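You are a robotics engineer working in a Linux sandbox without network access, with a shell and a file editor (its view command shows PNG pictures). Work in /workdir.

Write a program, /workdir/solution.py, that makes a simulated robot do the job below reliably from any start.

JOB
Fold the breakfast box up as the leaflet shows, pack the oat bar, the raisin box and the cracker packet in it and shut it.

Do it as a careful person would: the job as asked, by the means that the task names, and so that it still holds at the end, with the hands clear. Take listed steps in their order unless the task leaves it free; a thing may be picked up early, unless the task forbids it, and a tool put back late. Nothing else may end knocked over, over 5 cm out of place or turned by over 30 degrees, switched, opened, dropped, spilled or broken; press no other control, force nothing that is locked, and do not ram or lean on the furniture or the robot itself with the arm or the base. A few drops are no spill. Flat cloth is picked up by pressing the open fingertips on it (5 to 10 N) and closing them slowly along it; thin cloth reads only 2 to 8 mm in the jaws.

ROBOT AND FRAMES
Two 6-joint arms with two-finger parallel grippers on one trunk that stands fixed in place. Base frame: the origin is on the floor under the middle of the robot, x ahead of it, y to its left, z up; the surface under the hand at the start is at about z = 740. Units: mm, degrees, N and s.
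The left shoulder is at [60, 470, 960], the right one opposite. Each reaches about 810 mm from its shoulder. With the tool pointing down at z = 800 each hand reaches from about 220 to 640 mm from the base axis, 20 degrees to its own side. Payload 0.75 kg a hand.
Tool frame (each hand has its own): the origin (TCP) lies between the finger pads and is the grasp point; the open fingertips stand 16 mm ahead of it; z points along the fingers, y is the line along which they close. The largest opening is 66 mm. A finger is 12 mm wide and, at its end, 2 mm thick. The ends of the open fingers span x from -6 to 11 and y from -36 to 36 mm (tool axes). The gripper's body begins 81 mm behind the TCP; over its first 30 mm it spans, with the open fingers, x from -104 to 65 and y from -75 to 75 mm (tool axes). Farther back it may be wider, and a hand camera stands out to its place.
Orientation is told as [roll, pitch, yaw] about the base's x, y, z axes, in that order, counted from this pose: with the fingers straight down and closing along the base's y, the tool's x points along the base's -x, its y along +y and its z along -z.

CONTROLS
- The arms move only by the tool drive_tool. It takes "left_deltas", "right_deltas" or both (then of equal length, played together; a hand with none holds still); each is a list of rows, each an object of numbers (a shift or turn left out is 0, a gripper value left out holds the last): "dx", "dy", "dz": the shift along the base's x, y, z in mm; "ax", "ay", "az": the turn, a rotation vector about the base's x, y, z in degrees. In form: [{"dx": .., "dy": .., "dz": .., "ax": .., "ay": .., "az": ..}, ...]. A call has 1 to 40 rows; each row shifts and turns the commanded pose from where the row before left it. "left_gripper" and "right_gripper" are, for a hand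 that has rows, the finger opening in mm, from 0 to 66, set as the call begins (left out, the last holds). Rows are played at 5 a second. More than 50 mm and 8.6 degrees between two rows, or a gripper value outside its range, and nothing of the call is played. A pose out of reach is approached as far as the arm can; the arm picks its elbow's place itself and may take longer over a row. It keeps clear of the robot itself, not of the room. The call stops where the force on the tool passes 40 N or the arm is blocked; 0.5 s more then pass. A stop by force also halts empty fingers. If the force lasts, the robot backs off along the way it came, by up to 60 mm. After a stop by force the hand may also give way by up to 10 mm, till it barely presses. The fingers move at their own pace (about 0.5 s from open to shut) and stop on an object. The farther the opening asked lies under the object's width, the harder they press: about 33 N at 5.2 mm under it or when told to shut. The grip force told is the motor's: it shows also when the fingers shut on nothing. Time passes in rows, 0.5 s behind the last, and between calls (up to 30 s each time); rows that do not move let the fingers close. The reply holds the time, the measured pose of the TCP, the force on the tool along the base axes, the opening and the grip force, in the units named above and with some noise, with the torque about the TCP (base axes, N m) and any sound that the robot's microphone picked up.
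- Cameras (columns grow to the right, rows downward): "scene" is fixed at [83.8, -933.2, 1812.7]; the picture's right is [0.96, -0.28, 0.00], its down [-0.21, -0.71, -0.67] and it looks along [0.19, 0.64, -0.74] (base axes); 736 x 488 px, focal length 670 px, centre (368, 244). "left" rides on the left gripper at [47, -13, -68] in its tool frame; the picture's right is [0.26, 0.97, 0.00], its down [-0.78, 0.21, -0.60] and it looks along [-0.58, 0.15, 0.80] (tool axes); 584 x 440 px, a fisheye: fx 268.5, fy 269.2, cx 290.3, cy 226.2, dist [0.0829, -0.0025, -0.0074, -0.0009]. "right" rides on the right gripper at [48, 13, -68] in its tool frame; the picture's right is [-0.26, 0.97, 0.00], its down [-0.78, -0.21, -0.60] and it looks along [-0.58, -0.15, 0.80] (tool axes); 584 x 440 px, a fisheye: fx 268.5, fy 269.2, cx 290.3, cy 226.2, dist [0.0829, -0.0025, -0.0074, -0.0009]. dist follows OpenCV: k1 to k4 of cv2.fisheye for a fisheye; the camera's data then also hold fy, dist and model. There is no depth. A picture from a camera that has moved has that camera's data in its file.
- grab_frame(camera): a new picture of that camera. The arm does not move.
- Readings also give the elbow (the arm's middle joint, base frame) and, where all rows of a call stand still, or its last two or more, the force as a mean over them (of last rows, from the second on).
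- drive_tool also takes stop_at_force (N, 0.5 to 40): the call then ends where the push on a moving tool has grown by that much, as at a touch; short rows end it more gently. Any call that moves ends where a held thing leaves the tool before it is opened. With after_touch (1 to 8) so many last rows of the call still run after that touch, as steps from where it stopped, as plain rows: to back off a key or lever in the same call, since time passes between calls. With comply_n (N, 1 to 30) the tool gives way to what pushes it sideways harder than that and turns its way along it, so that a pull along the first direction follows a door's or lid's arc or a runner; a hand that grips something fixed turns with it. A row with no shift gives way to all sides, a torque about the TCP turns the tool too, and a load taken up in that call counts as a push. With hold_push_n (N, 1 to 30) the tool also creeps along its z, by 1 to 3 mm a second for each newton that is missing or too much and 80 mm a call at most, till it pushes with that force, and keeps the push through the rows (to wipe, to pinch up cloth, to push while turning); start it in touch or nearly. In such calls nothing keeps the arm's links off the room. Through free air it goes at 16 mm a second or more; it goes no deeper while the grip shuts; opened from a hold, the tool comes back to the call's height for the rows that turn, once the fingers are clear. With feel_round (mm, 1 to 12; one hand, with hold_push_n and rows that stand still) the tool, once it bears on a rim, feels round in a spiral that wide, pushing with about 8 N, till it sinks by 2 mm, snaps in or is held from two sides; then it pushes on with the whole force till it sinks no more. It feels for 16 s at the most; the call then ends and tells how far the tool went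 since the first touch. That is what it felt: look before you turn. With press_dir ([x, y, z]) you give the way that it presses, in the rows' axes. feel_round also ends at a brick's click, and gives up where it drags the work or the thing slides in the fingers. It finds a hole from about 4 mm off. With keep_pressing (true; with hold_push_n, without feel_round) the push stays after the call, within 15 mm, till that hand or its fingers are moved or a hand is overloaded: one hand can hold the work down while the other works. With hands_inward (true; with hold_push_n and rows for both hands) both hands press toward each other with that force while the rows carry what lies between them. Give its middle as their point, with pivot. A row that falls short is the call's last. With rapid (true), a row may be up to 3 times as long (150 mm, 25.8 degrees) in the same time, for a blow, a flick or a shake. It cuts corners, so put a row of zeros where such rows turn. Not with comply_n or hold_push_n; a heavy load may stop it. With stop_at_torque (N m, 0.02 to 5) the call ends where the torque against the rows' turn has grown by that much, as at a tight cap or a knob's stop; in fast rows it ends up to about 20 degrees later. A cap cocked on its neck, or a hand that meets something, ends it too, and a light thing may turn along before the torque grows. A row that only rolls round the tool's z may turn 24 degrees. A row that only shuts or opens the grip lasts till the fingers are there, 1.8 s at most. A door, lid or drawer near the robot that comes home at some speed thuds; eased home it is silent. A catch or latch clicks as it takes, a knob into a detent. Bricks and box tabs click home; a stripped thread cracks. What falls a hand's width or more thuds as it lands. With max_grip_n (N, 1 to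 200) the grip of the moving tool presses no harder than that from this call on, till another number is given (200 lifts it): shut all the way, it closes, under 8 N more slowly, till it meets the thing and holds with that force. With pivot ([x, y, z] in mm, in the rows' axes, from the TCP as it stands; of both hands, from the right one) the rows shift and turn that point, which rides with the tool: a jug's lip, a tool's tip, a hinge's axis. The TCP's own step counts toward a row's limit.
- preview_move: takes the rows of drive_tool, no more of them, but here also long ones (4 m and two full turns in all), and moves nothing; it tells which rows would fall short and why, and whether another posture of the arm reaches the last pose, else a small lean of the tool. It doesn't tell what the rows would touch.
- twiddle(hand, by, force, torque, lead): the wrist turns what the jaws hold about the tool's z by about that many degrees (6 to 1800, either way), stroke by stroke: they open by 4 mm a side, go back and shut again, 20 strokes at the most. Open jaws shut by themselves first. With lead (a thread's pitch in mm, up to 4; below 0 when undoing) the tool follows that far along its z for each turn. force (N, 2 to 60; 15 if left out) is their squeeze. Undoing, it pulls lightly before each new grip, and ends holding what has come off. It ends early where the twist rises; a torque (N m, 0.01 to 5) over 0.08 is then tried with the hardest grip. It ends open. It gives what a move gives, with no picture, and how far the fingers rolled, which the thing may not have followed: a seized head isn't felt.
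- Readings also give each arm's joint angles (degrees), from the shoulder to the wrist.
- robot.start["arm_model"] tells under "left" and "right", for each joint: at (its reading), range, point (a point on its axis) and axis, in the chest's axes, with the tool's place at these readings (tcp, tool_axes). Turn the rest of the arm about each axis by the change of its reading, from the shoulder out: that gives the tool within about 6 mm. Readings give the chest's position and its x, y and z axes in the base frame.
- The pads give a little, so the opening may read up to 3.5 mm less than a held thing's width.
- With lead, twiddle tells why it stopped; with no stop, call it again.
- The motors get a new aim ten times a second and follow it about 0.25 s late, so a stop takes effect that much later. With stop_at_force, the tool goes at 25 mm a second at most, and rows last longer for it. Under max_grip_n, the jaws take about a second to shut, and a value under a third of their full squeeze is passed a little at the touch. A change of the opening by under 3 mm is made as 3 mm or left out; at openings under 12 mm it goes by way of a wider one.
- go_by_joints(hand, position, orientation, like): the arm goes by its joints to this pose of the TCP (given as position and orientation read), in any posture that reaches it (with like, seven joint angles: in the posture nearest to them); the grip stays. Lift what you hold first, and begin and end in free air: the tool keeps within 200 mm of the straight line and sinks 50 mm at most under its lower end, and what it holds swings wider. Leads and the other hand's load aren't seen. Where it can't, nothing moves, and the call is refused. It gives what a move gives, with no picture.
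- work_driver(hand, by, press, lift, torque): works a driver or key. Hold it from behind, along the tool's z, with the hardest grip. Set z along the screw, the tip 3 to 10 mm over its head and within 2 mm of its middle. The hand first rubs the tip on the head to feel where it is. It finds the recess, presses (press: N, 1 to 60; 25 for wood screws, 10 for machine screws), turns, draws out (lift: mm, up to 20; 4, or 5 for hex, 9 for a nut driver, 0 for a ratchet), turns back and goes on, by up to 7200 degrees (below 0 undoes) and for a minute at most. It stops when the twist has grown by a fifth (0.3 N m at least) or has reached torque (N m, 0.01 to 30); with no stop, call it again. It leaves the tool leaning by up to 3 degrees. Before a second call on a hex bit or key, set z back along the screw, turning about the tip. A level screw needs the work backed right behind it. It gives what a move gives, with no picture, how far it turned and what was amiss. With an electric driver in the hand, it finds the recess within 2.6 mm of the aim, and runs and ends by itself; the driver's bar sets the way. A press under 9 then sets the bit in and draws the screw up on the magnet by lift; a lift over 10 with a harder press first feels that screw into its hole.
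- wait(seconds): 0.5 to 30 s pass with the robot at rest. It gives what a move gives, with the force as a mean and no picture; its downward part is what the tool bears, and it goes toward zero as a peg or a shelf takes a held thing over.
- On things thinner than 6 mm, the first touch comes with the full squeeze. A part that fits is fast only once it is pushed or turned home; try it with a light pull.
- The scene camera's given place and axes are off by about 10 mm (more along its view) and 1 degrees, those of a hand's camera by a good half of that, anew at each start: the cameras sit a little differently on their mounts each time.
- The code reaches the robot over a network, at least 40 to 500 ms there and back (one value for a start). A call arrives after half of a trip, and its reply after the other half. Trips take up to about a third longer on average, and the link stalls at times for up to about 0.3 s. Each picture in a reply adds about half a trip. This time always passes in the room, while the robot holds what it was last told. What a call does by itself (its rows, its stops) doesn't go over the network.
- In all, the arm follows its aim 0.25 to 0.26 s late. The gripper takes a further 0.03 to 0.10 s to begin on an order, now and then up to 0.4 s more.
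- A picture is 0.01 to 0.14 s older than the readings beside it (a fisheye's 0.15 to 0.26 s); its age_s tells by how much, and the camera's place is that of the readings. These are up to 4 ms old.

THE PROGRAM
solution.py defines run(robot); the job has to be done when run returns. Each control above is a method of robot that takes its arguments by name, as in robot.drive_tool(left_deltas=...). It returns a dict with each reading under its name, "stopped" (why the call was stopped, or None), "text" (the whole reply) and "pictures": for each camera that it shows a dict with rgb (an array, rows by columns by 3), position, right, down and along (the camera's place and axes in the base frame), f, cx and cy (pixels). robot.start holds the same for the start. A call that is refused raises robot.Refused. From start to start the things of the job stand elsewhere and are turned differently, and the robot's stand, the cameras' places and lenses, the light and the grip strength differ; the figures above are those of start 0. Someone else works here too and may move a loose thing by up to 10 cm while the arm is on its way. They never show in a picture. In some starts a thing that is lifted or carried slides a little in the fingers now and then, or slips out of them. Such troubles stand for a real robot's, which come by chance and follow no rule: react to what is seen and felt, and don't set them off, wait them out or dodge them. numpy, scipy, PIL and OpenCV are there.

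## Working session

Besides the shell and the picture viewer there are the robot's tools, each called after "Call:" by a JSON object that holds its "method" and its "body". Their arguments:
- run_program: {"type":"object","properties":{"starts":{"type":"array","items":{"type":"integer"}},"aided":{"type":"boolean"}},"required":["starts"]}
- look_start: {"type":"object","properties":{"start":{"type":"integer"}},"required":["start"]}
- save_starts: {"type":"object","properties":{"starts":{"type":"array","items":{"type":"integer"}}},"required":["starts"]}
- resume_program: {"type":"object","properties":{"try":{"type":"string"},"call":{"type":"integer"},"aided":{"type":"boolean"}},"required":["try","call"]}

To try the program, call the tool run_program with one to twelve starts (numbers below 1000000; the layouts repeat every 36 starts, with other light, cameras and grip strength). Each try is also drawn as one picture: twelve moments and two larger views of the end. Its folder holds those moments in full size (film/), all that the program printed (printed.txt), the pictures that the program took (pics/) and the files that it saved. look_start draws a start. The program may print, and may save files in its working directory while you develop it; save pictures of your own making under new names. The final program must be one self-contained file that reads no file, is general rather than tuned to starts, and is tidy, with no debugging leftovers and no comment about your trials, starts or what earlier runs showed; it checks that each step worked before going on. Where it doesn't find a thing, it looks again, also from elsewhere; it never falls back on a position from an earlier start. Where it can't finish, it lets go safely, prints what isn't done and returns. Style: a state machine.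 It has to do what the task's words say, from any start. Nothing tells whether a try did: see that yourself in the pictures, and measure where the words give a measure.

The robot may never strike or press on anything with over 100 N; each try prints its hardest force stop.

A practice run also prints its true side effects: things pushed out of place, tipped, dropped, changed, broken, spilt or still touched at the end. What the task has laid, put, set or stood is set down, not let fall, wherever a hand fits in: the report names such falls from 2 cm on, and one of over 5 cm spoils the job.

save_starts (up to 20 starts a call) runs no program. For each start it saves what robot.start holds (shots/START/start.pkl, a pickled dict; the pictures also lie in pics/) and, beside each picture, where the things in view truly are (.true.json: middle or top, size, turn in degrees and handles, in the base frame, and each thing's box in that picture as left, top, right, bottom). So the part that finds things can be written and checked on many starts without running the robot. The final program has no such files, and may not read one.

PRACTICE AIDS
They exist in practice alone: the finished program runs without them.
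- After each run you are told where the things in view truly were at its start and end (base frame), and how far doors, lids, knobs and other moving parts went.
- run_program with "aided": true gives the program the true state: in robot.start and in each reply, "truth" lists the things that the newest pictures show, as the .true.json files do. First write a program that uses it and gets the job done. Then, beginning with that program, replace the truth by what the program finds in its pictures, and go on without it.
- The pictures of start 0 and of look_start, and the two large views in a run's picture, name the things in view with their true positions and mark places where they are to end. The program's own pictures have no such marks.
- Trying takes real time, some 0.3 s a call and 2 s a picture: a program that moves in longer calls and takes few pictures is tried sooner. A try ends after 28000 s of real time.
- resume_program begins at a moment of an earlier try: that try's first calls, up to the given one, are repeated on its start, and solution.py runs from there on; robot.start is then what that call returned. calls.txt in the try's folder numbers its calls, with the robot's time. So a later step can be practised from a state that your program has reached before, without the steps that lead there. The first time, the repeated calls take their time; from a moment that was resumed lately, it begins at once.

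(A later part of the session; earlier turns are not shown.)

```bash
cd /workdir; sed -n 322,680p dev/parts/6_job.py
```

```text
                self.seek_packet(name)
                berth = raised(on_table(*self.berth(name)), CARD)
                if not self.is_packed(name) or name in self.fallen and self.plan_grasp(name, berth):
                    self.move_packet(name, berth)
                else:
                    self.fallen.discard(name)
                self.fresh = False
                return "pack"
        return "shut"

    def shut(self):
        self.survey()
        if self.angle("back") > 78 and self.angle("back") + self.angle("lid") > 174:
            return "done"
        if self.angle("back") + self.angle("lid") > 60 or self.bring_to(LID_PLACE, slack=1.5):
            self.attempt("shutting the lid", 6)
            self.shut_lid()
        return "shut"

    # -------------------------------------------------------------- moving the box

    def lies_at(self, place, slack=1.0):
        """Whether the box lies at a place. After repeated setbacks it has to do so more closely."""
        if self.attempts["setbacks at " + STEPS[self.state]] > 1:
            slack = 0.7
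        return (np.abs(self.world.place() - place) < slack * np.array(PLACE_TOLERANCE)).all()

    def bring_to(self, place, end=None, slack=1.0):
        """Move the box to a place; True if it lay there already. Creases at the near end need the table under them."""
        if end == "near":
            place = place + max(0, self.table_edge() + 126 - place[0]) * np.array([1, 0.5, 0])
        if self.lies_at(place, slack):
            return True
        self.attempt("placing the box for " + STEPS[self.state], 14)
        self.move_box(place)
        return False

    def survey_blank(self):
        """Measure the flat blank's place, wherever on the table it lies."""
        self.travel({hand: facing(*view) for hand, view in BOX_VIEWS[1].items()}, 110, grip=dict.fromkeys(HANDS, OPEN))
        pictures = [self.picture(hand) for hand in HANDS]
        self.world.loosen(10, 3)
        if not self.world.observe(pictures):
            self.world.loosen(60, 15)
            self.world.x[World.BOX] = self.world.search(pictures, self.world.place(), (100, 100, 20))
            if not self.world.observe(pictures):
                raise Setback("the box is not made out")

    def pressing_pose(self, hand, point, height, width, path):
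        """The fingertips press on a point of a path, and lean away from the shoulder as far as reach needs."""
        def lean(at):
            return np.interp(reach_to(at, hand), (510, 570, 660, 720), (0, 15, 33, 45))

        heading = bearing(np.mean(path, 0)[:2] - shoulder(hand)[:2]) if max(map(lean, path)) else 0
        return seated(facing(*point[:2], 0, heading, lean(point)), width, height)

    def drag_blank(self, target):
        start = self.world.place()
        across = np.clip(400 - apply(self.world.box(), (0, -165, 0))[0], -70, 70)
        spots = {"left": (0, 170, 0), "right": (across, -165, 0)}
        paths = {hand: [apply(on_table(*place), spots[hand]) for place in (start, target)] for hand in HANDS}

        def tool_at(place, height):
            return {hand: self.pressing_pose(hand, apply(on_table(*place), spots[hand]), CARD + height, 10, paths[hand])
                    for hand in HANDS}

        self.expect({})
        self.travel(tool_at(start, 40), 110, grip=dict.fromkeys(HANDS, 10))
        self.glance("left")
        self.drag(tool_at, start, target, 8)
        self.world.x[World.BOX] = target

    def take_wall(self, hand, grip):
        tool = self.world.box() @ grip
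        self.travel({hand: raised(tool, 55)}, self.headroom(), grip={hand: 34})
        self.glance(hand)
        self.glide({hand: tool}, step=20)
        self.jaws(hand, 0)

    def leave_wall(self, hand):
        self.go({hand: self.goal[hand]}, push={hand: NO_PUSH})
        self.jaws(hand, 34)
        self.go({hand: raised(self.goal[hand], 70)})

    def move_box(self, target):
        """Slide the box by a side wall that stands and is in reach, or else under the fingertips."""
        hands = HANDS if self.angle("back") < 10 else ["left"]
        for hand, grip in [(hand, wall_grip(hand, end)) for hand in hands for end in ENDS
                           if self.angle(end + " side") > 70]:
            start, end = self.world.box() @ grip, on_table(*target) @ grip
            if self.margin(hand, [start, end]) > 3 and self.can_reach(hand, start, self.headroom()):
                self.expect({})
                self.take_wall(hand, grip)
                self.go({hand: end}, step=15, turn=3, rest=1)
                self.world.x[World.BOX] = target
                return self.leave_wall(hand)
        if self.angle("front") > 10:
            raise Setback("no wall of the box is in reach")
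        return self.drag_blank(target)

    # -------------------------------------------------------------- moving the packets

    def in_the_way(self, name, room, place=None):
        areas = room + [np.vstack([self.box_footprint(), self.box_footprint(SIDE_PLACE["near"])])]
        return any(overlap(self.footprint(name, 0, place), area) for area in areas)

    def crowded(self, name, outline):
        """Whether an outline on the table meets another packet or a wall of the tray."""
        things = [self.footprint(other, 0) for other in self.packets if other != name]
        if self.angle("front") > 60:
            things += [rectangle(self.in_tray(wall), 197, 12) for wall in TRAY_WALLS]
        return any(overlap(outline, thing) for thing in things)

    def in_tray(self, place):
        """A place in the box frame as a place on the table."""
        return np.r_[apply(self.world.box(), (*place[:2], 0))[:2], place[2] + self.world.place()[2]]

    def berth(self, name):
        return self.in_tray(PACKETS[name].berth)

    def is_packed(self, name):
        """Whether the packet lies in the tray and leaves room for those that come after it."""
        if name not in self.packets:
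            return False
        corners = np.column_stack([self.footprint(name, 0), np.full(4, TABLE)])
        later = list(PACKETS)[list(PACKETS).index(name) + 1:]
        return np.abs(apply(inverse(self.world.box()), corners)[:, :2]).max() < 83 and \
            not any(overlap(corners[:, :2], self.footprint(other, 7, self.berth(other))) for other in later)

    def shift_a_packet(self, room):
        """Move one packet out of the room that the box needs; False if none is left in it."""
        for name in PACKETS:
            if name not in self.packets or self.state == "move_tray":
                self.seek_packet(name)
        blocking = sorted((name for name in PACKETS if self.in_the_way(name, room)),
                          key=lambda name: reach_to(self.packets[name]))
        for name in blocking:
            if self.free_spot(name, room):
                self.attempt("moving the " + name, 8)
                self.seek_packet(name)
                spot = self.free_spot(name, room)
                if spot and self.in_the_way(name, room):
                    self.move_packet(name, on_table(*spot))
                return True
        if blocking:
            raise GiveUp(f"no free place for the {blocking[0]}")
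        return False

    def free_spot(self, name, room):
        """A place on the table, out of the way, where the packet is easy to grasp again; None if there is none."""
        spots = [(x, y, yaw) for x in range(600, 340, -10) for y in range(350, 180, -10) for yaw in (0, 90)]
        for areas, margin in ((LID_ROOM, 24), (LID_ROOM, 14), (room, 14)):
            for spot in sorted(spots, key=lambda spot: spot[0] - 2 * spot[1]):
                outline = self.footprint(name, 0, spot)
                if outline[:, 0].min() > 315 and outline[:, 1].max() < 372 and reach_to(spot) < 570 \
                        and not self.crowded(name, self.footprint(name, margin, spot)) \
                        and not self.in_the_way(name, areas, spot):
                    return spot
        return None

    def plan_grasp(self, name, destination):
        """The left hand's poses for taking the packet and setting it down, and its opening; None if it cannot."""
        openings = [opening for opening in PACKETS[name].width + np.array([22, 12])
                    if not self.crowded(name, rectangle(self.packets[name], 20, min(opening, OPEN) + 12))]
        if not openings:
            return None
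        plans = []
        for lean in (0, 10, -10, 20, -20):
            for closing in (Y, -Y):
                grasp = frame((0, 0, 0), (sin(lean), 0, -cos(lean)), closing) @ pose(position=10 * Z)
                grasp = raised(seated(raised(grasp, TABLE), 0, 4), -TABLE)
                for turn in (0, 180):
                    take, leave = on_table(*self.packets[name]) @ grasp, destination @ pose(rot(Z, turn)) @ grasp
                    margin = self.margin("left", [take, raised(take, 110), leave, raised(leave, 110)])
                    if margin > 5:
                        swing = abs(self.joints("left", take) - self.joints("left", leave))[5]
                        plans.append((abs(lean) / 4 + swing / 60 - min(margin, 15), take, leave))
        refused = []
        for _, take, leave in sorted(plans, key=lambda plan: plan[0]):
            if not any(np.allclose(take, other) for other in refused):
                if self.can_reach("left", take, 110):
                    return take, leave, openings[0]
                refused.append(take)
        return None

    def nudge_packet(self, name):
        """Draw a packet that cannot be grasped where it lies toward the middle of the left hand's reach."""
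        start = self.packets[name]
        ends = [start + (far * cos(way), far * sin(way), 0)
                for far in (25, 45, 70, 100, 130) for way in range(0, 360, 15)]

        def cost(end):
            swept = np.vstack([self.footprint(name, -3, start), self.footprint(name, 3, end)])
            blocked = 2 * self.crowded(name, swept) + self.crowded(name, rectangle(end, 20, PACKETS[name].width + 36)) \
                + (overlap(self.footprint(name, 0, end), self.box_footprint()) and self.state != "pack")
            too_far = max(0, reach_to(end) - 550)
            return 500 * blocked + 3 * too_far + 3 * max(0, 295 - end[0]) + 3 * max(0, end[1] - max(340, start[1])) \
                + np.linalg.norm(end - start)

        end = min(ends, key=cost)

        def tool_at(place, height):
            return {"left": self.pressing_pose("left", place, PACKETS[name].height + height, 14, [start, end])}

        self.travel(tool_at(start, 30), self.headroom(), grip={"left": 14})
        self.drag(tool_at, start, end, 7)
        self.packets[name] = end

    def hover(self, name, destination):
        """Bring the open hand over a packet and look at it again; returns the plan for moving it, if there is one."""
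        for _ in range(3):
            start, plan = self.packets[name], self.plan_grasp(name, destination)
            if plan is None:
                return None
            take, leave, opening = plan
            self.travel({"left": raised(take, 60)}, self.headroom(), grip={"left": opening})
            del self.packets[name]
            if name not in self.note_packets(self.picture("left")):
                break
            shift = np.r_[self.packets[name][:2] - start[:2], wrap(self.packets[name][2] - start[2], 180)]
            if np.linalg.norm(shift[:2]) < 15 and abs(shift[2]) < 12:
                return on_table(*start + shift) @ inverse(on_table(*start)) @ take, leave
        raise Setback(f"the {name} has been moved")

    def move_packet(self, name, destination):
        packet, plan = PACKETS[name], self.hover(name, destination)
        if plan is None:
            return self.nudge_packet(name)
        take, leave = plan
        self.glide({"left": raised(take, 26)}, step=20)
        self.go({"left": take}, step=7, rest=1)
        self.jaws("left", 0, force=10)
        if abs(self.arms["left"].width - packet.width + 1) > 5:
            raise Setback(f"the {name} is not in the fingers")
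        try:
            self.set_down(name, leave)
        except Setback:
            self.goal["left"] = self.at("left")
            self.set_down(name, take)
            raise
        self.packets[name] = np.r_[destination[:2, 3], bearing(destination[:2, 0])]
        self.seek_packet(name)

    def set_down(self, name, tool):
        """Carry the packet in the left hand to this pose and let go of it there, unless it has slipped out."""
        width, height = PACKETS[name].width, 70 if self.state == "pack" else 32
        self.fallen.add(name)
        self.travel({"left": raised(tool, height - 12)}, height)
        if self.arms["left"].width > width - 8:
            self.glide({"left": raised(tool, 14)}, step=25)
            self.go({"left": tool}, step=6, rest=1)
        if self.arms["left"].width > width - 8:
            self.fallen.discard(name)
        self.jaws("left", width + 10)
        self.go({"left": raised(tool, 70)}, step=25)

    # -------------------------------------------------------------- folding

    def holding_pose(self, hand, spot, height, lean, width, closing):
        return seated(self.world.box() @ slanted((*spot, 0), SIDE[hand] * lean, closing), width, height)

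    def hold_down(self, hand, spot, lean, width, closing):
        """Press the box's floor on the table with both fingertips."""
        def tool(height):
            return {hand: self.holding_pose(hand, spot, height, lean, width, closing)}

        self.travel(tool(70), self.headroom(), grip={hand: width})
        self.glance(hand)
        self.glide(tool(12), step=20)
        self.go(tool(CARD), push={hand: -13 * Z}, step=6)

    def let_up(self, hand):
        self.go({hand: raised(self.goal[hand], 80)}, push={hand: NO_PUSH}, step=25)

    def flap_frame(self, hand, name, station, lean):
        """The frame on a flap's crease, the hand's closing sense in it and its lean along the crease."""
        edge = self.world.box() @ crease_frame(name, station)
        sense = -np.sign(edge[0, 0]) if hand == "right" else 1.0
        aside = Y * np.tan(np.radians(lean)) * np.sign(edge[:3, 1] @ (edge[:3, 3] - shoulder(hand)))
        return edge, sense, aside

    def nip(self, hand, name, station, length, inside=8, roll=36, lean=0):
        """Start a flat flap: one fingertip stands behind its crease, the other takes its edge up as the hand rolls."""
        edge, sense, aside = self.flap_frame(hand, name, station, lean)
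        width = min(OPEN, length + inside + 7)
        level = -np.degrees(2.6 / width)

        def tool(height, angle, opening):
            return edge @ frame((-inside, 0, height + 5 * sin(lean)), aside + (sin(angle), 0, -cos(angle)),
                                sense * np.array([cos(angle), 0, sin(angle)]), -sense * opening / 2)

        self.travel({hand: tool(28, level, width)}, self.headroom(), grip={hand: width})
        self.glance(hand)
        self.glide({hand: tool(10, level, width)}, step=8)
        self.go({hand: tool(CARD, level, width)}, push={hand: -8 * Z}, step=5)
        self.go({hand: [tool(CARD, level, width - 2), tool(CARD, level, width - 5)]},
                push={hand: -15 * Z}, grip={hand: width - 4})
        self.press(hand, 20)
        self.jaws(hand, length - 8, force=18)
        width = self.arms[hand].width
        self.go({hand: tool(CARD, roll, width - 2)}, turn=7.5)
        self.go({hand: [tool(12, roll, width), tool(45, roll - 10, width)]},
                grip={hand: self.arms[hand].width + 3}, push={hand: NO_PUSH}, step=25)

    def swing(self, hand, tool, normal, stages):
        """Push a flap round its crease in stages, each time as hard as it takes."""
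        force = 7.0
        for low, high in zip(stages, stages[1:]):
            self.go({hand: [tool(angle) for angle in np.linspace(low, high, int((high - low) / 10) + 2)[1:]]},
                    push={hand: force * normal(high)}, step=10)
            self.insist(hand)
            force = np.clip(self.arms[hand].push @ normal(high), 4, 16)

    def sweep(self, name, station, length, lean, dwell=0):
        """Fold a started flap far over with the outer finger of the right hand, so that it springs back upright.

        The more rows the finger dwells on the folded flap, the less it springs back.
        """
        edge, sense, aside = self.flap_frame("right", name, station, lean)

        def finger(out, height):
            return edge @ frame((out, 0, height + 1), aside + (-sin(5), 0, -cos(5)), sense * X, sense * 30)

        def tool(angle):
            if angle <= 90:
                return finger((length - 2) * cos(angle) + 1.5 * sin(angle), max(1, (length - 6) * sin(angle) - 6))
            return finger((length - 9) * cos(angle) + 1.5 * sin(angle),
                          1.5 + (length - 9) * sin(angle) - 1.5 * cos(angle))

        def normal(angle):
            return edge[:3, :3] @ ((-sin(angle), 0, cos(angle)) if angle > 90 else -X)

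        start, top = self.angle(name), 172
        self.travel({"right": finger(length + 10, length + 15)}, 70, grip={"right": 60})
        self.glide({"right": finger(length + 8, 12)}, step=15)
        self.go({"right": finger(length + 5, 0)}, step=6)
        if start < 20:
            self.go({"right": finger((length - 2) * cos(start), 0)}, push={"right": 9 * normal(start)}, step=4, rest=1)
        stages = [angle for angle in (35, 65, 95, 120, 140, 158) if start < angle < top - 5]
        self.swing("right", tool, normal, [start, *stages, top])
        if dwell:
            self.go({"right": tool(top)}, push={"right": 12 * normal(top)}, rest=dwell)
        back = [tool(angle) for angle in np.linspace(top, 90, 5)] + [finger(10, length - 8), finger(25, length + 25)]
        self.go({"right": back}, push={"right": NO_PUSH}, step=20)

    def fold_side(self, end):
        name, station = end + " side", {"near": -37, "far": -78}[end]
        if self.angle(name) < (20 if self.attempts.pop("sweeping the " + name, 0) else 8):
            self.expect({name: (12, 0, 36)})
            return self.nip("right", name, station, WALL)
        self.attempts["sweeping the " + name] += 1
        self.expect({name: (87, 0, 105), end + " front ear": (-38, -60, 30), end + " back ear": (-38, -60, 30)})
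        self.hold_down("left", *{"near": ((36, -3), 34), "far": ((-40, -43), 30)}[end], 40, X)
        self.sweep(name, station, WALL, 13)
        self.let_up("left")

    def fold_ear(self, hand, end, name):
        """Turn an ear in with a finger and pinch it toward its side wall, so that it springs back square."""
        box, s, holder = self.world.box(), -SIDE[hand], OTHER[hand]
```

```bash
cd /workdir; cat dev/parts/1_geo.py dev/parts/2_box.py; cat dev/harness.py; cat dev/S.sh dev/C.sh dev/ed.py
```

```text
"""Folds the breakfast box as its leaflet shows, packs the three packets and shuts the lid.

The hand cameras fit a model of the box to their pictures. One estimate holds the box's place, its
crease angles and the errors of both arms. The job is a state machine: each state looks at the
estimate, acts if its step is not yet done, and has the result measured before it hands on.
Units are mm, degrees and N.
"""
import re
from collections import Counter, namedtuple

import cv2
import numpy as np
from scipy.spatial.transform import Rotation

TABLE = 740.0
CARD = 3.0
X, Y, Z = np.eye(3)
HANDS = ("left", "right")
OTHER = {"left": "right", "right": "left"}


class Setback(Exception):
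    """A move did not go as planned: the hands withdraw and the state begins again."""


class GiveUp(Exception):
    """A step has failed too often."""


# ---------------------------------------------------------------- geometry

def sin(degrees):
    return np.sin(np.radians(degrees))


def cos(degrees):
    return np.cos(np.radians(degrees))


def bearing(vector):
    return np.degrees(np.arctan2(vector[1], vector[0]))


def wrap(degrees, period=360.0):
    return (degrees + period / 2) % period - period / 2


def unit(vector):
    return np.asarray(vector, float) / np.linalg.norm(vector)


def expm(vector):
    """Rotation matrix of a rotation vector."""
    return cv2.Rodrigues(np.radians(np.asarray(vector, float)))[0]


def logm(matrix):
    """Rotation vector of a rotation matrix."""
    return Rotation.from_matrix(matrix).as_rotvec(degrees=True)


def rot(axis, degrees):
    return expm(np.asarray(axis, float) * degrees)


def pose(rotation=np.eye(3), position=(0, 0, 0)):
    matrix = np.eye(4)
    matrix[:3, :3] = rotation
    matrix[:3, 3] = position
    return matrix


def inverse(matrix):
    return pose(matrix[:3, :3].T, -matrix[:3, :3].T @ matrix[:3, 3])


def apply(matrix, points):
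    return np.asarray(points, float) @ matrix[:3, :3].T + matrix[:3, 3]


def twist(six):
    """Pose of a shift and a rotation vector."""
    return pose(expm(six[3:]), six[:3])


def turn_about(point, axis, degrees):
    rotation = rot(axis, degrees)
    return pose(rotation, np.asarray(point, float) - rotation @ point)


def raised(matrix, height):
    return pose(position=height * Z) @ matrix


def on_table(x, y, yaw):
    return pose(rot(Z, yaw), (x, y, TABLE))


def gap(a, b):
    """Shift and rotation vector that lead from one pose to another."""
    return np.r_[b[:3, 3] - a[:3, 3], logm(b[:3, :3] @ a[:3, :3].T)]


def between(a, b, step, turn):
    """Poses on the straight way from a to b, without a."""
    way = gap(a, b)
    count = max(1, int(np.ceil(max(np.linalg.norm(way[:3]) / step, np.linalg.norm(way[3:]) / turn))))
    return [pose(expm(way[3:] * share) @ a[:3, :3], a[:3, 3] + way[:3] * share)
            for share in np.arange(1, count + 1) / count]


def rectangle(place, length, width):
    corners = [(x * length / 2, y * width / 2, 0) for x, y in ((-1, -1), (1, -1), (1, 1), (-1, 1))]
    return apply(on_table(*place), corners)[:, :2]


def hull(points):
    return cv2.convexHull(np.asarray(points, np.float32))[:, 0]


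def overlap(a, b):
    """Whether the convex hulls of two sets of flat points meet."""
    return cv2.intersectConvexConvex(hull(a), hull(b))[0] > 1.0


def climb(score, start, steps, halvings):
    """Pattern search for the highest score; returns the place and its score."""
    best, steps = np.array(start, float), np.array(steps, float)
    highest = score(best)
    for _ in range(halvings + 1):
        for _ in range(25):
            before = highest
            for move in np.vstack([np.diag(steps), -np.diag(steps)]):
                value = score(best + move)
                if value > highest:
                    best, highest = best + move, value
            if highest == before:
                break
        steps /= 2
    return best, highest


# ---------------------------------------------------------------- the arms

UPPER_ARM = np.array([60.0, 0.0, 300.0])
FOREARM = 300.0
WRIST_TO_TOOL = 199.8
SIDE = {"left": -1.0, "right": 1.0}
JOINT_RANGE = np.array([[-175, 175], [-104, 70], [2, 178], [-175, 175], [-105, 126], [-175, 175]], float)
USUAL_JOINTS = np.array([45.0, 30.0, 85.0, 0.0, 60.0, 0.0])
STIFFNESS = np.array([200, 290, 230, 60, 100, 60]) * 1000 * np.radians(1) ** 2
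TOOL_DOWN = np.diag([-1.0, 1.0, -1.0])
TIP = np.array([3.3, 0.0, 16.8])
OPEN = 66.0


def shoulder(hand):
    return np.array([60.0, -470.0 * SIDE[hand], 960.0])


def arm_frames(hand, q):
    """Points and axes of the six joints, and the tool's pose."""
    s = SIDE[hand]
    r0 = rot(Z, s * q[0])
    r1 = r0 @ rot(Y, q[1])
    elbow = shoulder(hand) + r1 @ UPPER_ARM
    r2 = r1 @ rot(Y, q[2])
    wrist = elbow + r2[:, 2] * FOREARM
    r3 = r2 @ rot(Z, s * q[3])
    r4 = r3 @ rot(Y, q[4])
    r5 = r4 @ rot(Z, s * q[5])
    points = np.array([shoulder(hand), shoulder(hand), elbow, wrist, wrist, wrist])
    axes = np.array([s * Z, r0[:, 1], r1[:, 1], s * r2[:, 2], r3[:, 1], s * r4[:, 2]])
    return points, axes, pose(r5, wrist + r5[:, 2] * WRIST_TO_TOOL)


def forward(hand, q):
    return arm_frames(hand, q)[2]


def joints_for(hand, tool, near):
    """Joint angles, nearest to the given ones, for a tool pose; None out of reach."""
    s = SIDE[hand]
    wrist = tool[:3, 3] - WRIST_TO_TOOL * tool[:3, 2] - shoulder(hand)
    out, upper = np.hypot(wrist[0], wrist[1]), np.linalg.norm(UPPER_ARM)
    span = np.hypot(out, wrist[2])
    if span > upper + FOREARM - 0.5:
        return None
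    bend = np.degrees(np.arccos((span ** 2 - upper ** 2 - FOREARM ** 2) / (2 * upper * FOREARM)))
    lift = np.degrees(np.arccos((span ** 2 + upper ** 2 - FOREARM ** 2) / (2 * upper * span)))
    offset = bearing(UPPER_ARM[::-2])
    q0, q1, q2 = bearing(wrist), bearing((wrist[2], out)) - lift - offset, bend + offset
    rest = (rot(Z, q0) @ rot(Y, q1 + q2)).T @ tool[:3, :3]
    q3, q4, q5 = bearing(rest[:, 2]), np.degrees(np.arccos(np.clip(rest[2, 2], -1, 1))), bearing(rest[2] * (-1, 1, 0))
    options = [np.array([s * q0, q1, q2, s * q3, q4, s * q5]),
               np.array([s * q0, q1, q2, s * q3 + 180, -q4, s * q5 + 180])]
    for q in options:
        q[3:] = near[3:] + wrap(q[3:] - near[3:])
    return min(options, key=lambda q: np.abs(q - near).sum())


def joint_margin(q):
    return -99.0 if q is None else float(min((q - JOINT_RANGE[:, 0]).min(), (JOINT_RANGE[:, 1] - q).min()))


def weight_torques(hand, q):
    """Rough torques of gravity at shoulder and elbow, about 1 in a usual posture."""
    points, axes, tool = arm_frames(hand, q)
    masses = ((points[1] + points[2]) / 2, (points[2] + points[3]) / 2, points[3] + 90 * tool[:3, 2])
    levers = [sum(axes[j] @ np.cross(m - points[j], -Z) for m in masses[j - 1:]) for j in (1, 2)]
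    return np.array([0, levers[0] / 900, levers[1] / 400, 0, 0, 0])


def frame(point, ahead, closing, finger=0.0):
    """Tool pose that points ahead and closes near the given line, its tip (at tool y = finger) on the point."""
    z = unit(ahead)
    y = unit(np.asarray(closing, float) - np.dot(closing, z) * z)
    rotation = np.column_stack([np.cross(y, z), y, z])
    return pose(rotation, np.asarray(point, float) - rotation @ (TIP + finger * Y))


def slanted(point, lean, closing, finger=0.0):
    """Tool pose whose fingers point down and, by the lean, toward +y."""
    return frame(point, (0, sin(lean), -cos(lean)), closing, finger)


def facing(x, y, height, heading, lean, aside=0.0):
    """Tool pose over the table whose camera looks toward the heading."""
    return on_table(x, y, heading) @ frame(height * Z, (sin(lean), sin(aside), -cos(lean)), Y)


def seated(tool, width, height):
    """The pose moved up or down till the lowest corner of the fingertips is at this height."""
    corners = [(x, y, TIP[2]) for x in (-2, 8.5) for y in (-width / 2 - 2, width / 2 + 2)]
    return raised(tool, TABLE + height - apply(tool, corners)[:, 2].min())


# ---------------------------------------------------------------- the box
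# Box frame: the origin lies under the middle of the floor, y points to the front wall, z up.
# "Near" parts lie at -x, toward the robot.

Panel = namedtuple("Panel", "parent point axis outline")


def box_panels():
    """Each panel with a point and the axis of its crease, and its outline in the flat blank."""
    def mirrored(half):
        return half + [(-x, y) for x, y in reversed(half)]

    panels = {
        "floor": Panel(None, (0, 0), X, mirrored([(96.5, -101.6), (96.5, 101.6)])),
        "front": Panel("floor", (0, 101.6), X, mirrored([(96.5, 101.6), (96.5, 149.7)])),
        "top": Panel("front", (0, 149.7), X, mirrored([(93.5, 149.7), (93.5, 156.2)])),
        "inner": Panel("top", (0, 156.2), X, mirrored([(93, 156.2), (91.5, 201.5), (70, 201.5), (69, 203.8),
                                                       (37, 203.8), (36, 201.5)])),
        "back": Panel("floor", (0, -101.6), -X, mirrored([(95, -149.7), (95, -101.6)])),
        "lid": Panel("back", (0, -149.7), -X, mirrored([(91.7, -343.2), (91.7, -149.7)])),
        "tuck": Panel("lid", (0, -343.2), -X, mirrored([(74.5, -383), (86, -343.2)])),
    }
    side = [(96.5, -98.2), (144.8, -98.2), (144.8, 98.2), (96.5, 98.2)]
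    front_ear = [(99, 98.2), (143.3, 98.2), (143.3, 136), (133, 156.4), (99, 156.4)]
    back_ear = [(99, -155.5), (133, -155.5), (143.3, -133), (143.3, -98.2), (99, -98.2)]
    wing = [(91.7, -337), (131.3, -322.5), (131.3, -201), (120, -180), (106, -163.5), (91.7, -157.5)]
    for end, s in ENDS.items():
        for name, parent, point, axis, outline in (("side", "floor", (s * 96.5, 0), -s * Y, side),
                                                   ("front ear", end + " side", (0, 98.2), X, front_ear),
                                                   ("back ear", end + " side", (0, -98.2), -X, back_ear),
                                                   ("wing", "lid", (s * 91.7, 0), -s * Y, wing)):
            panels[f"{end} {name}"] = Panel(parent, point, axis, [(s * x, y) for x, y in outline][::s])
    return panels


def half_planes(outline):
    corners = hull(outline).astype(float)
    along = np.roll(corners, -1, 0) - corners
    normals = np.stack([along[:, 1], -along[:, 0]], 1) / np.linalg.norm(along, axis=1)[:, None]
    return np.column_stack([normals, (normals * corners).sum(1)])


def sides_of(name):
    corners = np.array(PANELS[name].outline, float)
    return zip(corners, np.roll(corners, -1, 0))


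def outline_points(spacing=25.0):
    """Each panel's outline as a chain of points: their panel's index and their place in the blank."""
    rows = np.array([(index, *point, CARD / 2) for index, name in enumerate(NAMES) for a, b in sides_of(name)
                     for point in np.linspace(a, b, int(np.linalg.norm(b - a) / spacing) + 1, endpoint=False)])
    return rows[:, 0].astype(int), rows[:, 1:]


def rim_points(spacing=7.0):
    """Points along the panels' edges: their panel's index, their place in the blank and the outward direction."""
    rows = []
    for index, name in enumerate(NAMES):
        for a, b in sides_of(name):
            length = np.linalg.norm(b - a)
            along, count = (b - a) / length, int((length - 3) / spacing + 0.5)
            for k in range(count):
                rows.append([index, *(a + along * (1.5 + (length - 3) * (k + 0.5) / count)), 0, along[1], -along[0], 0])
    rows = np.array(rows)
    return rows[:, 0].astype(int), rows[:, 1:4], rows[:, 4:]


ENDS = {"near": -1, "far": 1}
PANELS = box_panels()
NAMES = list(PANELS)
CREASES = NAMES[1:]
BORDERS = [half_planes(panel.outline) for panel in PANELS.values()]
OUTLINE_PANEL, OUTLINE_POINT = outline_points()
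OUTLINE_STARTS = np.flatnonzero(np.diff(OUTLINE_PANEL)) + 1
RIM_PANEL, RIM_POINT, RIM_OUT = rim_points()


def panel_poses(angles):
    """Pose of each panel, from the flat blank to the box frame, in the order of NAMES."""
    poses = [np.eye(4)]
    for name in CREASES:
        panel = PANELS[name]
        fold = turn_about(np.r_[panel.point, CARD / 2], panel.axis, angles.get(name, 0.0))
        poses.append(poses[NAMES.index(panel.parent)] @ fold)
    return np.array(poses)


def carry(poses, points):
    return np.einsum("nij,nj->ni", poses[:, :3, :3], points) + poses[:, :3, 3]


def box_outline(angles):
    return carry(panel_poses(angles)[OUTLINE_PANEL], OUTLINE_POINT)


def crease_frame(name, station):
    """Frame on a crease of the flat blank: x toward the flap's free edge, z up."""
    panel = PANELS[name]
    out = np.cross(Z, panel.axis)
    return pose(np.column_stack([out, np.cross(Z, out), Z]), np.r_[panel.point, 0] + station * abs(panel.axis))


def first_hit(poses, eye, targets):
    """Where rays from the eye first meet card, as a share of the way to their targets."""
    share = np.full(len(targets), np.inf)
    for panel, border in zip(poses, BORDERS):
        start, ends = apply(inverse(panel), eye), apply(inverse(panel), targets)
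        for face in (0.0, CARD):
            rise = ends[:, 2] - start[2]
            s = (face - start[2]) / np.where(abs(rise) < 1e-9, 1e-9, rise)
            flat = start[:2] + s[:, None] * (ends[:, :2] - start[:2])
            hit = (s > 0) & (s < share) & (flat @ border[:, :2].T < border[:, 2]).all(1)
            share[hit] = s[hit]
    return share


import sys,pickle,copy,time,traceback,json,os
sys.path.insert(0,'/workdir/dev')
import final
from final import *
TN={'far side':'left side','near side':'right side','far front ear':'left front ear','near front ear':'right front ear','far back ear':'left back ear','near back ear':'right back ear','front':'front wall','top':'wall top','inner':'inner wall','back':'back wall','lid':'lid','far wing':'left lid wing','near wing':'right lid wing','tuck':'lid flap'}
SH={k:''.join(w[0] for w in k.split()) if ' ' in k else k for k in TN}
def fmt(a): return '['+' '.join('%.0f'%v if abs(v)>=20 else '%.1f'%v for v in np.ravel(a))+']'
class Proxy:
    def __init__(s,robot): s.robot=robot; s.start=robot.start; s.Refused=robot.Refused; s.n=0; s.truth={}; s.f=open('log.txt','w'); s.t=robot.start['time_s']; s.take(robot.start)
    def take(s,r):
        for t in r.get('truth',[]): s.truth[t['name']]=dict(t,n=s.n)
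        s.t=r.get('time_s',s.t)
    def say(s,*a): print(*[fmt(v) if isinstance(v,np.ndarray) else v for v in a],file=s.f,flush=True)
    def __getattr__(s,k):
        def call(**kw):
            r=getattr(s.robot,k)(**kw); s.n+=1; s.take(r)
            if k=='drive_tool':
                if r['stopped']: s.say('   STOP',s.n,r['stopped'][:150])
                for l in r['text'].split('\n'):
                    if l.startswith('heard') or 'short' in l: s.say('   TEXT',s.n,l[:200])
            if k=='preview_move' and 'short' in r['text']: s.say('   PREVIEW',r['text'][:200].replace('\n','|'))
            return r
        return call
def true_place(T):
    b=T['breakfast box']; ref={'front wall':(0,125.7),'back wall':(0,-125.7),'left side':(120.65,0),'right side':(-120.65,0),'inner wall':(0,180),'lid':(0,-246.4)}
    A=[(0,0)];B=[b['centre'][:2]]
    for k,v in ref.items():
        t=T.get('breakfast box '+k)
        if t and t['n']==b['n'] and t['centre'][2]<743 and abs(t['now'])<2: A.append(v);B.append(t['centre'][:2])
    if len(A)<3: return np.r_[b['centre'][:2],wrap(b['yaw']-180)]
    A=np.array(A)@[1,1j];B=np.array(B)@[1,1j]
    z=((B-B.mean())*np.conj(A-A.mean())).sum(); z/=abs(z); c=B.mean()-z*A.mean()
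    return np.array([c.real,c.imag,np.degrees(np.angle(z))])
class Dev(Job):
    verbose=()
    def say(s,*a): s.robot.say(*a)
    def picture(s,hand):
        data=s.robot.grab_frame(camera=hand)['pictures'][hand]; p=Picture(data,hand,s.arms[hand].q,s.arms[hand].width); data['width']=s.arms[hand].width; data['edge']=s.table_edge()
        if s.table_edge(): p.discount_floor(s.world.camera(p),s.table_edge()+5)
        p.file=os.getcwd()+'/im_%03d.pkl'%s.robot.n; pickle.dump((data,hand,p.joints,s.world,dict(s.robot.truth)),open(p.file,'wb')); return p
    def true_angles(s): return {k:s.robot.truth['breakfast box '+v]['now'] for k,v in TN.items() if 'breakfast box '+v in s.robot.truth}
    def report(s,tag):
        T=s.robot.truth
        if 'breakfast box' not in T: return s.say(tag,s.robot.n,s.world.place(),getattr(s.world,'fit',''),*['%s %.0f'%(SH[k],v) for k,v in s.world.angles().items() if abs(v)>1])
        tp=true_place(T); ta=s.true_angles(); out=[]
        for k,v in s.world.angles().items():
            t=ta.get(k)
            if t is not None and (abs(v-t)>3 or (k in s.changed and abs(t)>1)): out.append('%s %.0f/%s'%(SH[k],v,t if T['breakfast box '+TN[k]]['n']>=s.robot.n-1 else '(%s)'%t))
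        s.say(tag,s.robot.n,'t%d'%s.robot.t,s.world.place(),'err',s.world.place()-tp,'tilt%d'%T['breakfast box']['tilt'] if T['breakfast box']['tilt'] else '','%d/%d'%tuple(getattr(s.world,'fit',(0,0))),*out)
    def survey(s):
        was=s.fresh; s.changed=list(s.doubts)
        try: super().survey()
        finally:
            if not was: s.report('  survey')
    def survey_blank(s):
        s.changed=[]; super().survey_blank(); s.report('  blank')
    def note_packets(s,p):
        pickle.dump((s.world,p.file,p.hand,p.joints,dict(s.robot.truth)),open('pk_%03d.pkl'%s.robot.n,'wb'))
        seen=super().note_packets(p); T=s.robot.truth
        s.say('  packets',s.robot.n,*['%s %s%s'%(n[:3],fmt(s.packets[n].round()),'e'+fmt(np.r_[s.packets[n][:2]-T[n]['centre'][:2],wrap(s.packets[n][2]-T[n]['yaw'],180)]) if n in T else '') for n in seen])
        return seen
    def go(s,goals,*a,**kw):
        super().go(goals,*a,**kw)
        fr=sys._getframe(1); 
        while fr.f_code.co_name in('glide','travel','swing','insist','press','drag','pin_lid','bear'): fr=fr.f_back
        if fr.f_code.co_name in s.verbose:
            B=s.world.box(); ta=s.true_angles(); out=[]
            for h in goals: out+=[h[0],apply(inverse(B)@s.at(h),TIP),'e',B[:3,:3].T@gap(s.goal[h],s.at(h))[:3],'F',(B[:3,:3].T@s.arms[h].force).round().astype(int).tolist(),'w%.0f'%s.arms[h].width]
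            b=s.robot.truth.get('breakfast box')
            s.say('    %s:%d'%(fr.f_code.co_name,fr.f_lineno-fr.f_code.co_firstlineno),s.robot.n,*out,*['%s=%s'%(SH[k],ta.get(k)) for k in s.doubts],*(b['centre'][:2] if b else ''))
    def jaws(s,hand,*a,**kw):
        super().jaws(hand,*a,**kw); fr=sys._getframe(1)
        if fr.f_code.co_name in s.verbose: ta=s.true_angles(); s.say('    jaws',s.robot.n,'w%.1f'%s.arms[hand].width,'g%.0f'%s.reply[hand+'_gripper_force'],apply(inverse(s.world.box())@s.at(hand),TIP),*['%s=%s'%(SH[k],ta.get(k)) for k in s.doubts])
    def step(s):
        d={k:v for k,v in s.__dict__.items() if k not in('robot','reply')}
        pickle.dump((d,s.robot.n,s.robot.truth),open('step_%03d.pkl'%s.robot.n,'wb'))
        if s.state in s.stop: raise KeyboardInterrupt
        s.say(s.state.upper(),s.robot.n); super().step()
    def attempt(s,name,limit): return super().attempt(name,min(limit,s.limit if name.startswith('setback') else s.tries))
for name in ('drag_blank','move_box','nudge_packet','move_packet','nip','sweep','fold_ear','break_wall_top','lock_front','break_back_wall','raise_back_wall','fold_wing','start_wing','fold_tuck','shut_lid','let_go'):
    def wrapped(s,*a,_n=name,**k):
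        s.say('  >',_n,*[v for v in a if isinstance(v,(str,list))]); return getattr(Job,_n)(s,*a,**k)
    setattr(Dev,name,wrapped)
_obs=World.observe
def observe(w,pictures,doubts=None,panels=NAMES):
    J=CUR[0]; before=copy.deepcopy(w); ok=_obs(w,pictures,doubts,panels)
    pickle.dump((before,[(p.file,p.hand,p.joints) for p in pictures],doubts,panels,dict(J.robot.truth),w),open('obs_%03d.pkl'%J.robot.n,'wb'))
    if not ok or J.state in('find_box','lay_out') and 'cal' in J.verbose: J.changed=[]; J.report('  observe %s'%ok)
    return ok
CUR=[None]
def dev_run(robot,resume=None,stop=(),verbose=(),limit=3,tries=99,before=None):
    P=Proxy(robot); J=Dev(P); CUR[0]=J; World.observe=observe; J.changed=[]
    final.print=lambda *a: (P.say('PRINT',*a),print(*a))
    if resume:
        d,P.n,T=pickle.load(open('/workdir/runs/'+resume,'rb')); J.__dict__.update(d); P.truth=T; J.table_seen=d.get('table_seen',J.table_seen)
        if J.state in list(STEPS)[6:]: [J.world.set_crease(k,v,0.05) for k,v in LOCKED_FRONT.items()]
    J.stop,J.verbose,J.limit,J.tries=stop,verbose,limit,tries
    try:
        if before: before(J)
        J.run()
    except KeyboardInterrupt: pass
    except Exception: P.say(traceback.format_exc()[-900:])
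    P.say('END',P.n,'t',P.t)
#!/bin/bash
# S.sh resume stop verbose tries
r=None; [ "$1" != - ] && r="'$(cd /workdir/runs; ls -d ${1%/*}* | head -1)/step_$(printf %03d ${1#*/}).pkl'"
cat > /workdir/solution.py <<F
import sys; sys.path.insert(0,'/workdir/dev')
from harness import *
def run(robot): dev_run(robot,resume=$r,stop='$2'.split(','),verbose='$3'.split(','),tries=${4:-99})
F
bash /workdir/dev/build.sh; tail -1 /workdir/solution.py
#!/bin/bash
# condensed logs
n=${1:-$(ls /workdir/runs | tail -1 | cut -c1-3)}
python3 - /workdir/runs/${n}_* <<'P'
import sys,re
for d in sys.argv[1:]:
    print('==',d.split('/')[-1]); out=[]
    for l in open(d+'/log.txt'):
        l=re.sub(' +',' ',l.strip())
        if l.startswith('>'):
            w=l[2:].split(); out.append('\n'*0+w[0].replace('fold_','')+''.join(':'+x[0] for x in w[1:] if x not in('right','left')))
        elif l.startswith('survey') or l.startswith('blank'):
            m=re.search(r'^\w+ (\d+) .*err \[(.*?)\] *(tilt\d+)? *(\d+/\d+)(.*)',l)
            if not m: out.append('('+l[7:]+')'); continue
            e=[float(v) for v in m[2].split()]; s=[]
            if max(abs(e[0]),abs(e[1]))>3 or abs(e[2])>1.2: s.append('ERR[%s]'%m[2])
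            if m[3]: s.append(m[3])
            for k,a,b in re.findall(r'(\w+) (-?\d+)/(-?[\d.]+)',m[5]):
                if abs(float(a)-float(b))>8: s.append('%s %s/%.0f'%(k,a,float(b)))
                elif k in('ns','fs','inner','nw','fw','tuck','front','lid') and not(k in('ns','fs') and float(b)>85 and 'ear' in ' '.join(out[-3:])): s.append('%s %.0f'%(k,float(b)))
            out.append('(%s)'%' '.join([m[1]]+s))
        elif l.startswith('STOP'): out.append('STOP%s:%s'%(l.split()[1],'left tool' if 'left the tool' in l else re.sub(r'.*\((\w)\w+ hand\).*at (\d+) N.*',r'\1\2N',l)[:40]))
        elif l.startswith('PRINT'): 
            if 'stopped in' not in l: out.append('\n  !!'+l[6:90])
        elif l.startswith('TEXT'): out.append('"'+l[5:60]+'"')
        elif l.startswith('END') or l.startswith('Trace') or 'Error' in l or l.startswith('File'): out.append(l)
    print(' '.join(out))
P
class Ed:
    def __init__(s,n): s.p=__import__('glob').glob('/workdir/dev/parts/%d_*.py'%n)[0]; s.s=open(s.p).read()
    def rep(s,a,b,n=1):
        assert s.s.count(a)==n,(a,s.s.count(a)); s.s=s.s.replace(a,b); s.save()
    def span(s,a,b,new):
        assert s.s.count(a)==1,(a,s.s.count(a)); i=s.s.index(a); j=s.s.index(b,i+1); s.s=s.s[:i]+new+s.s[j:]; s.save()
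    def save(s): open(s.p,'w').write(s.s)
```

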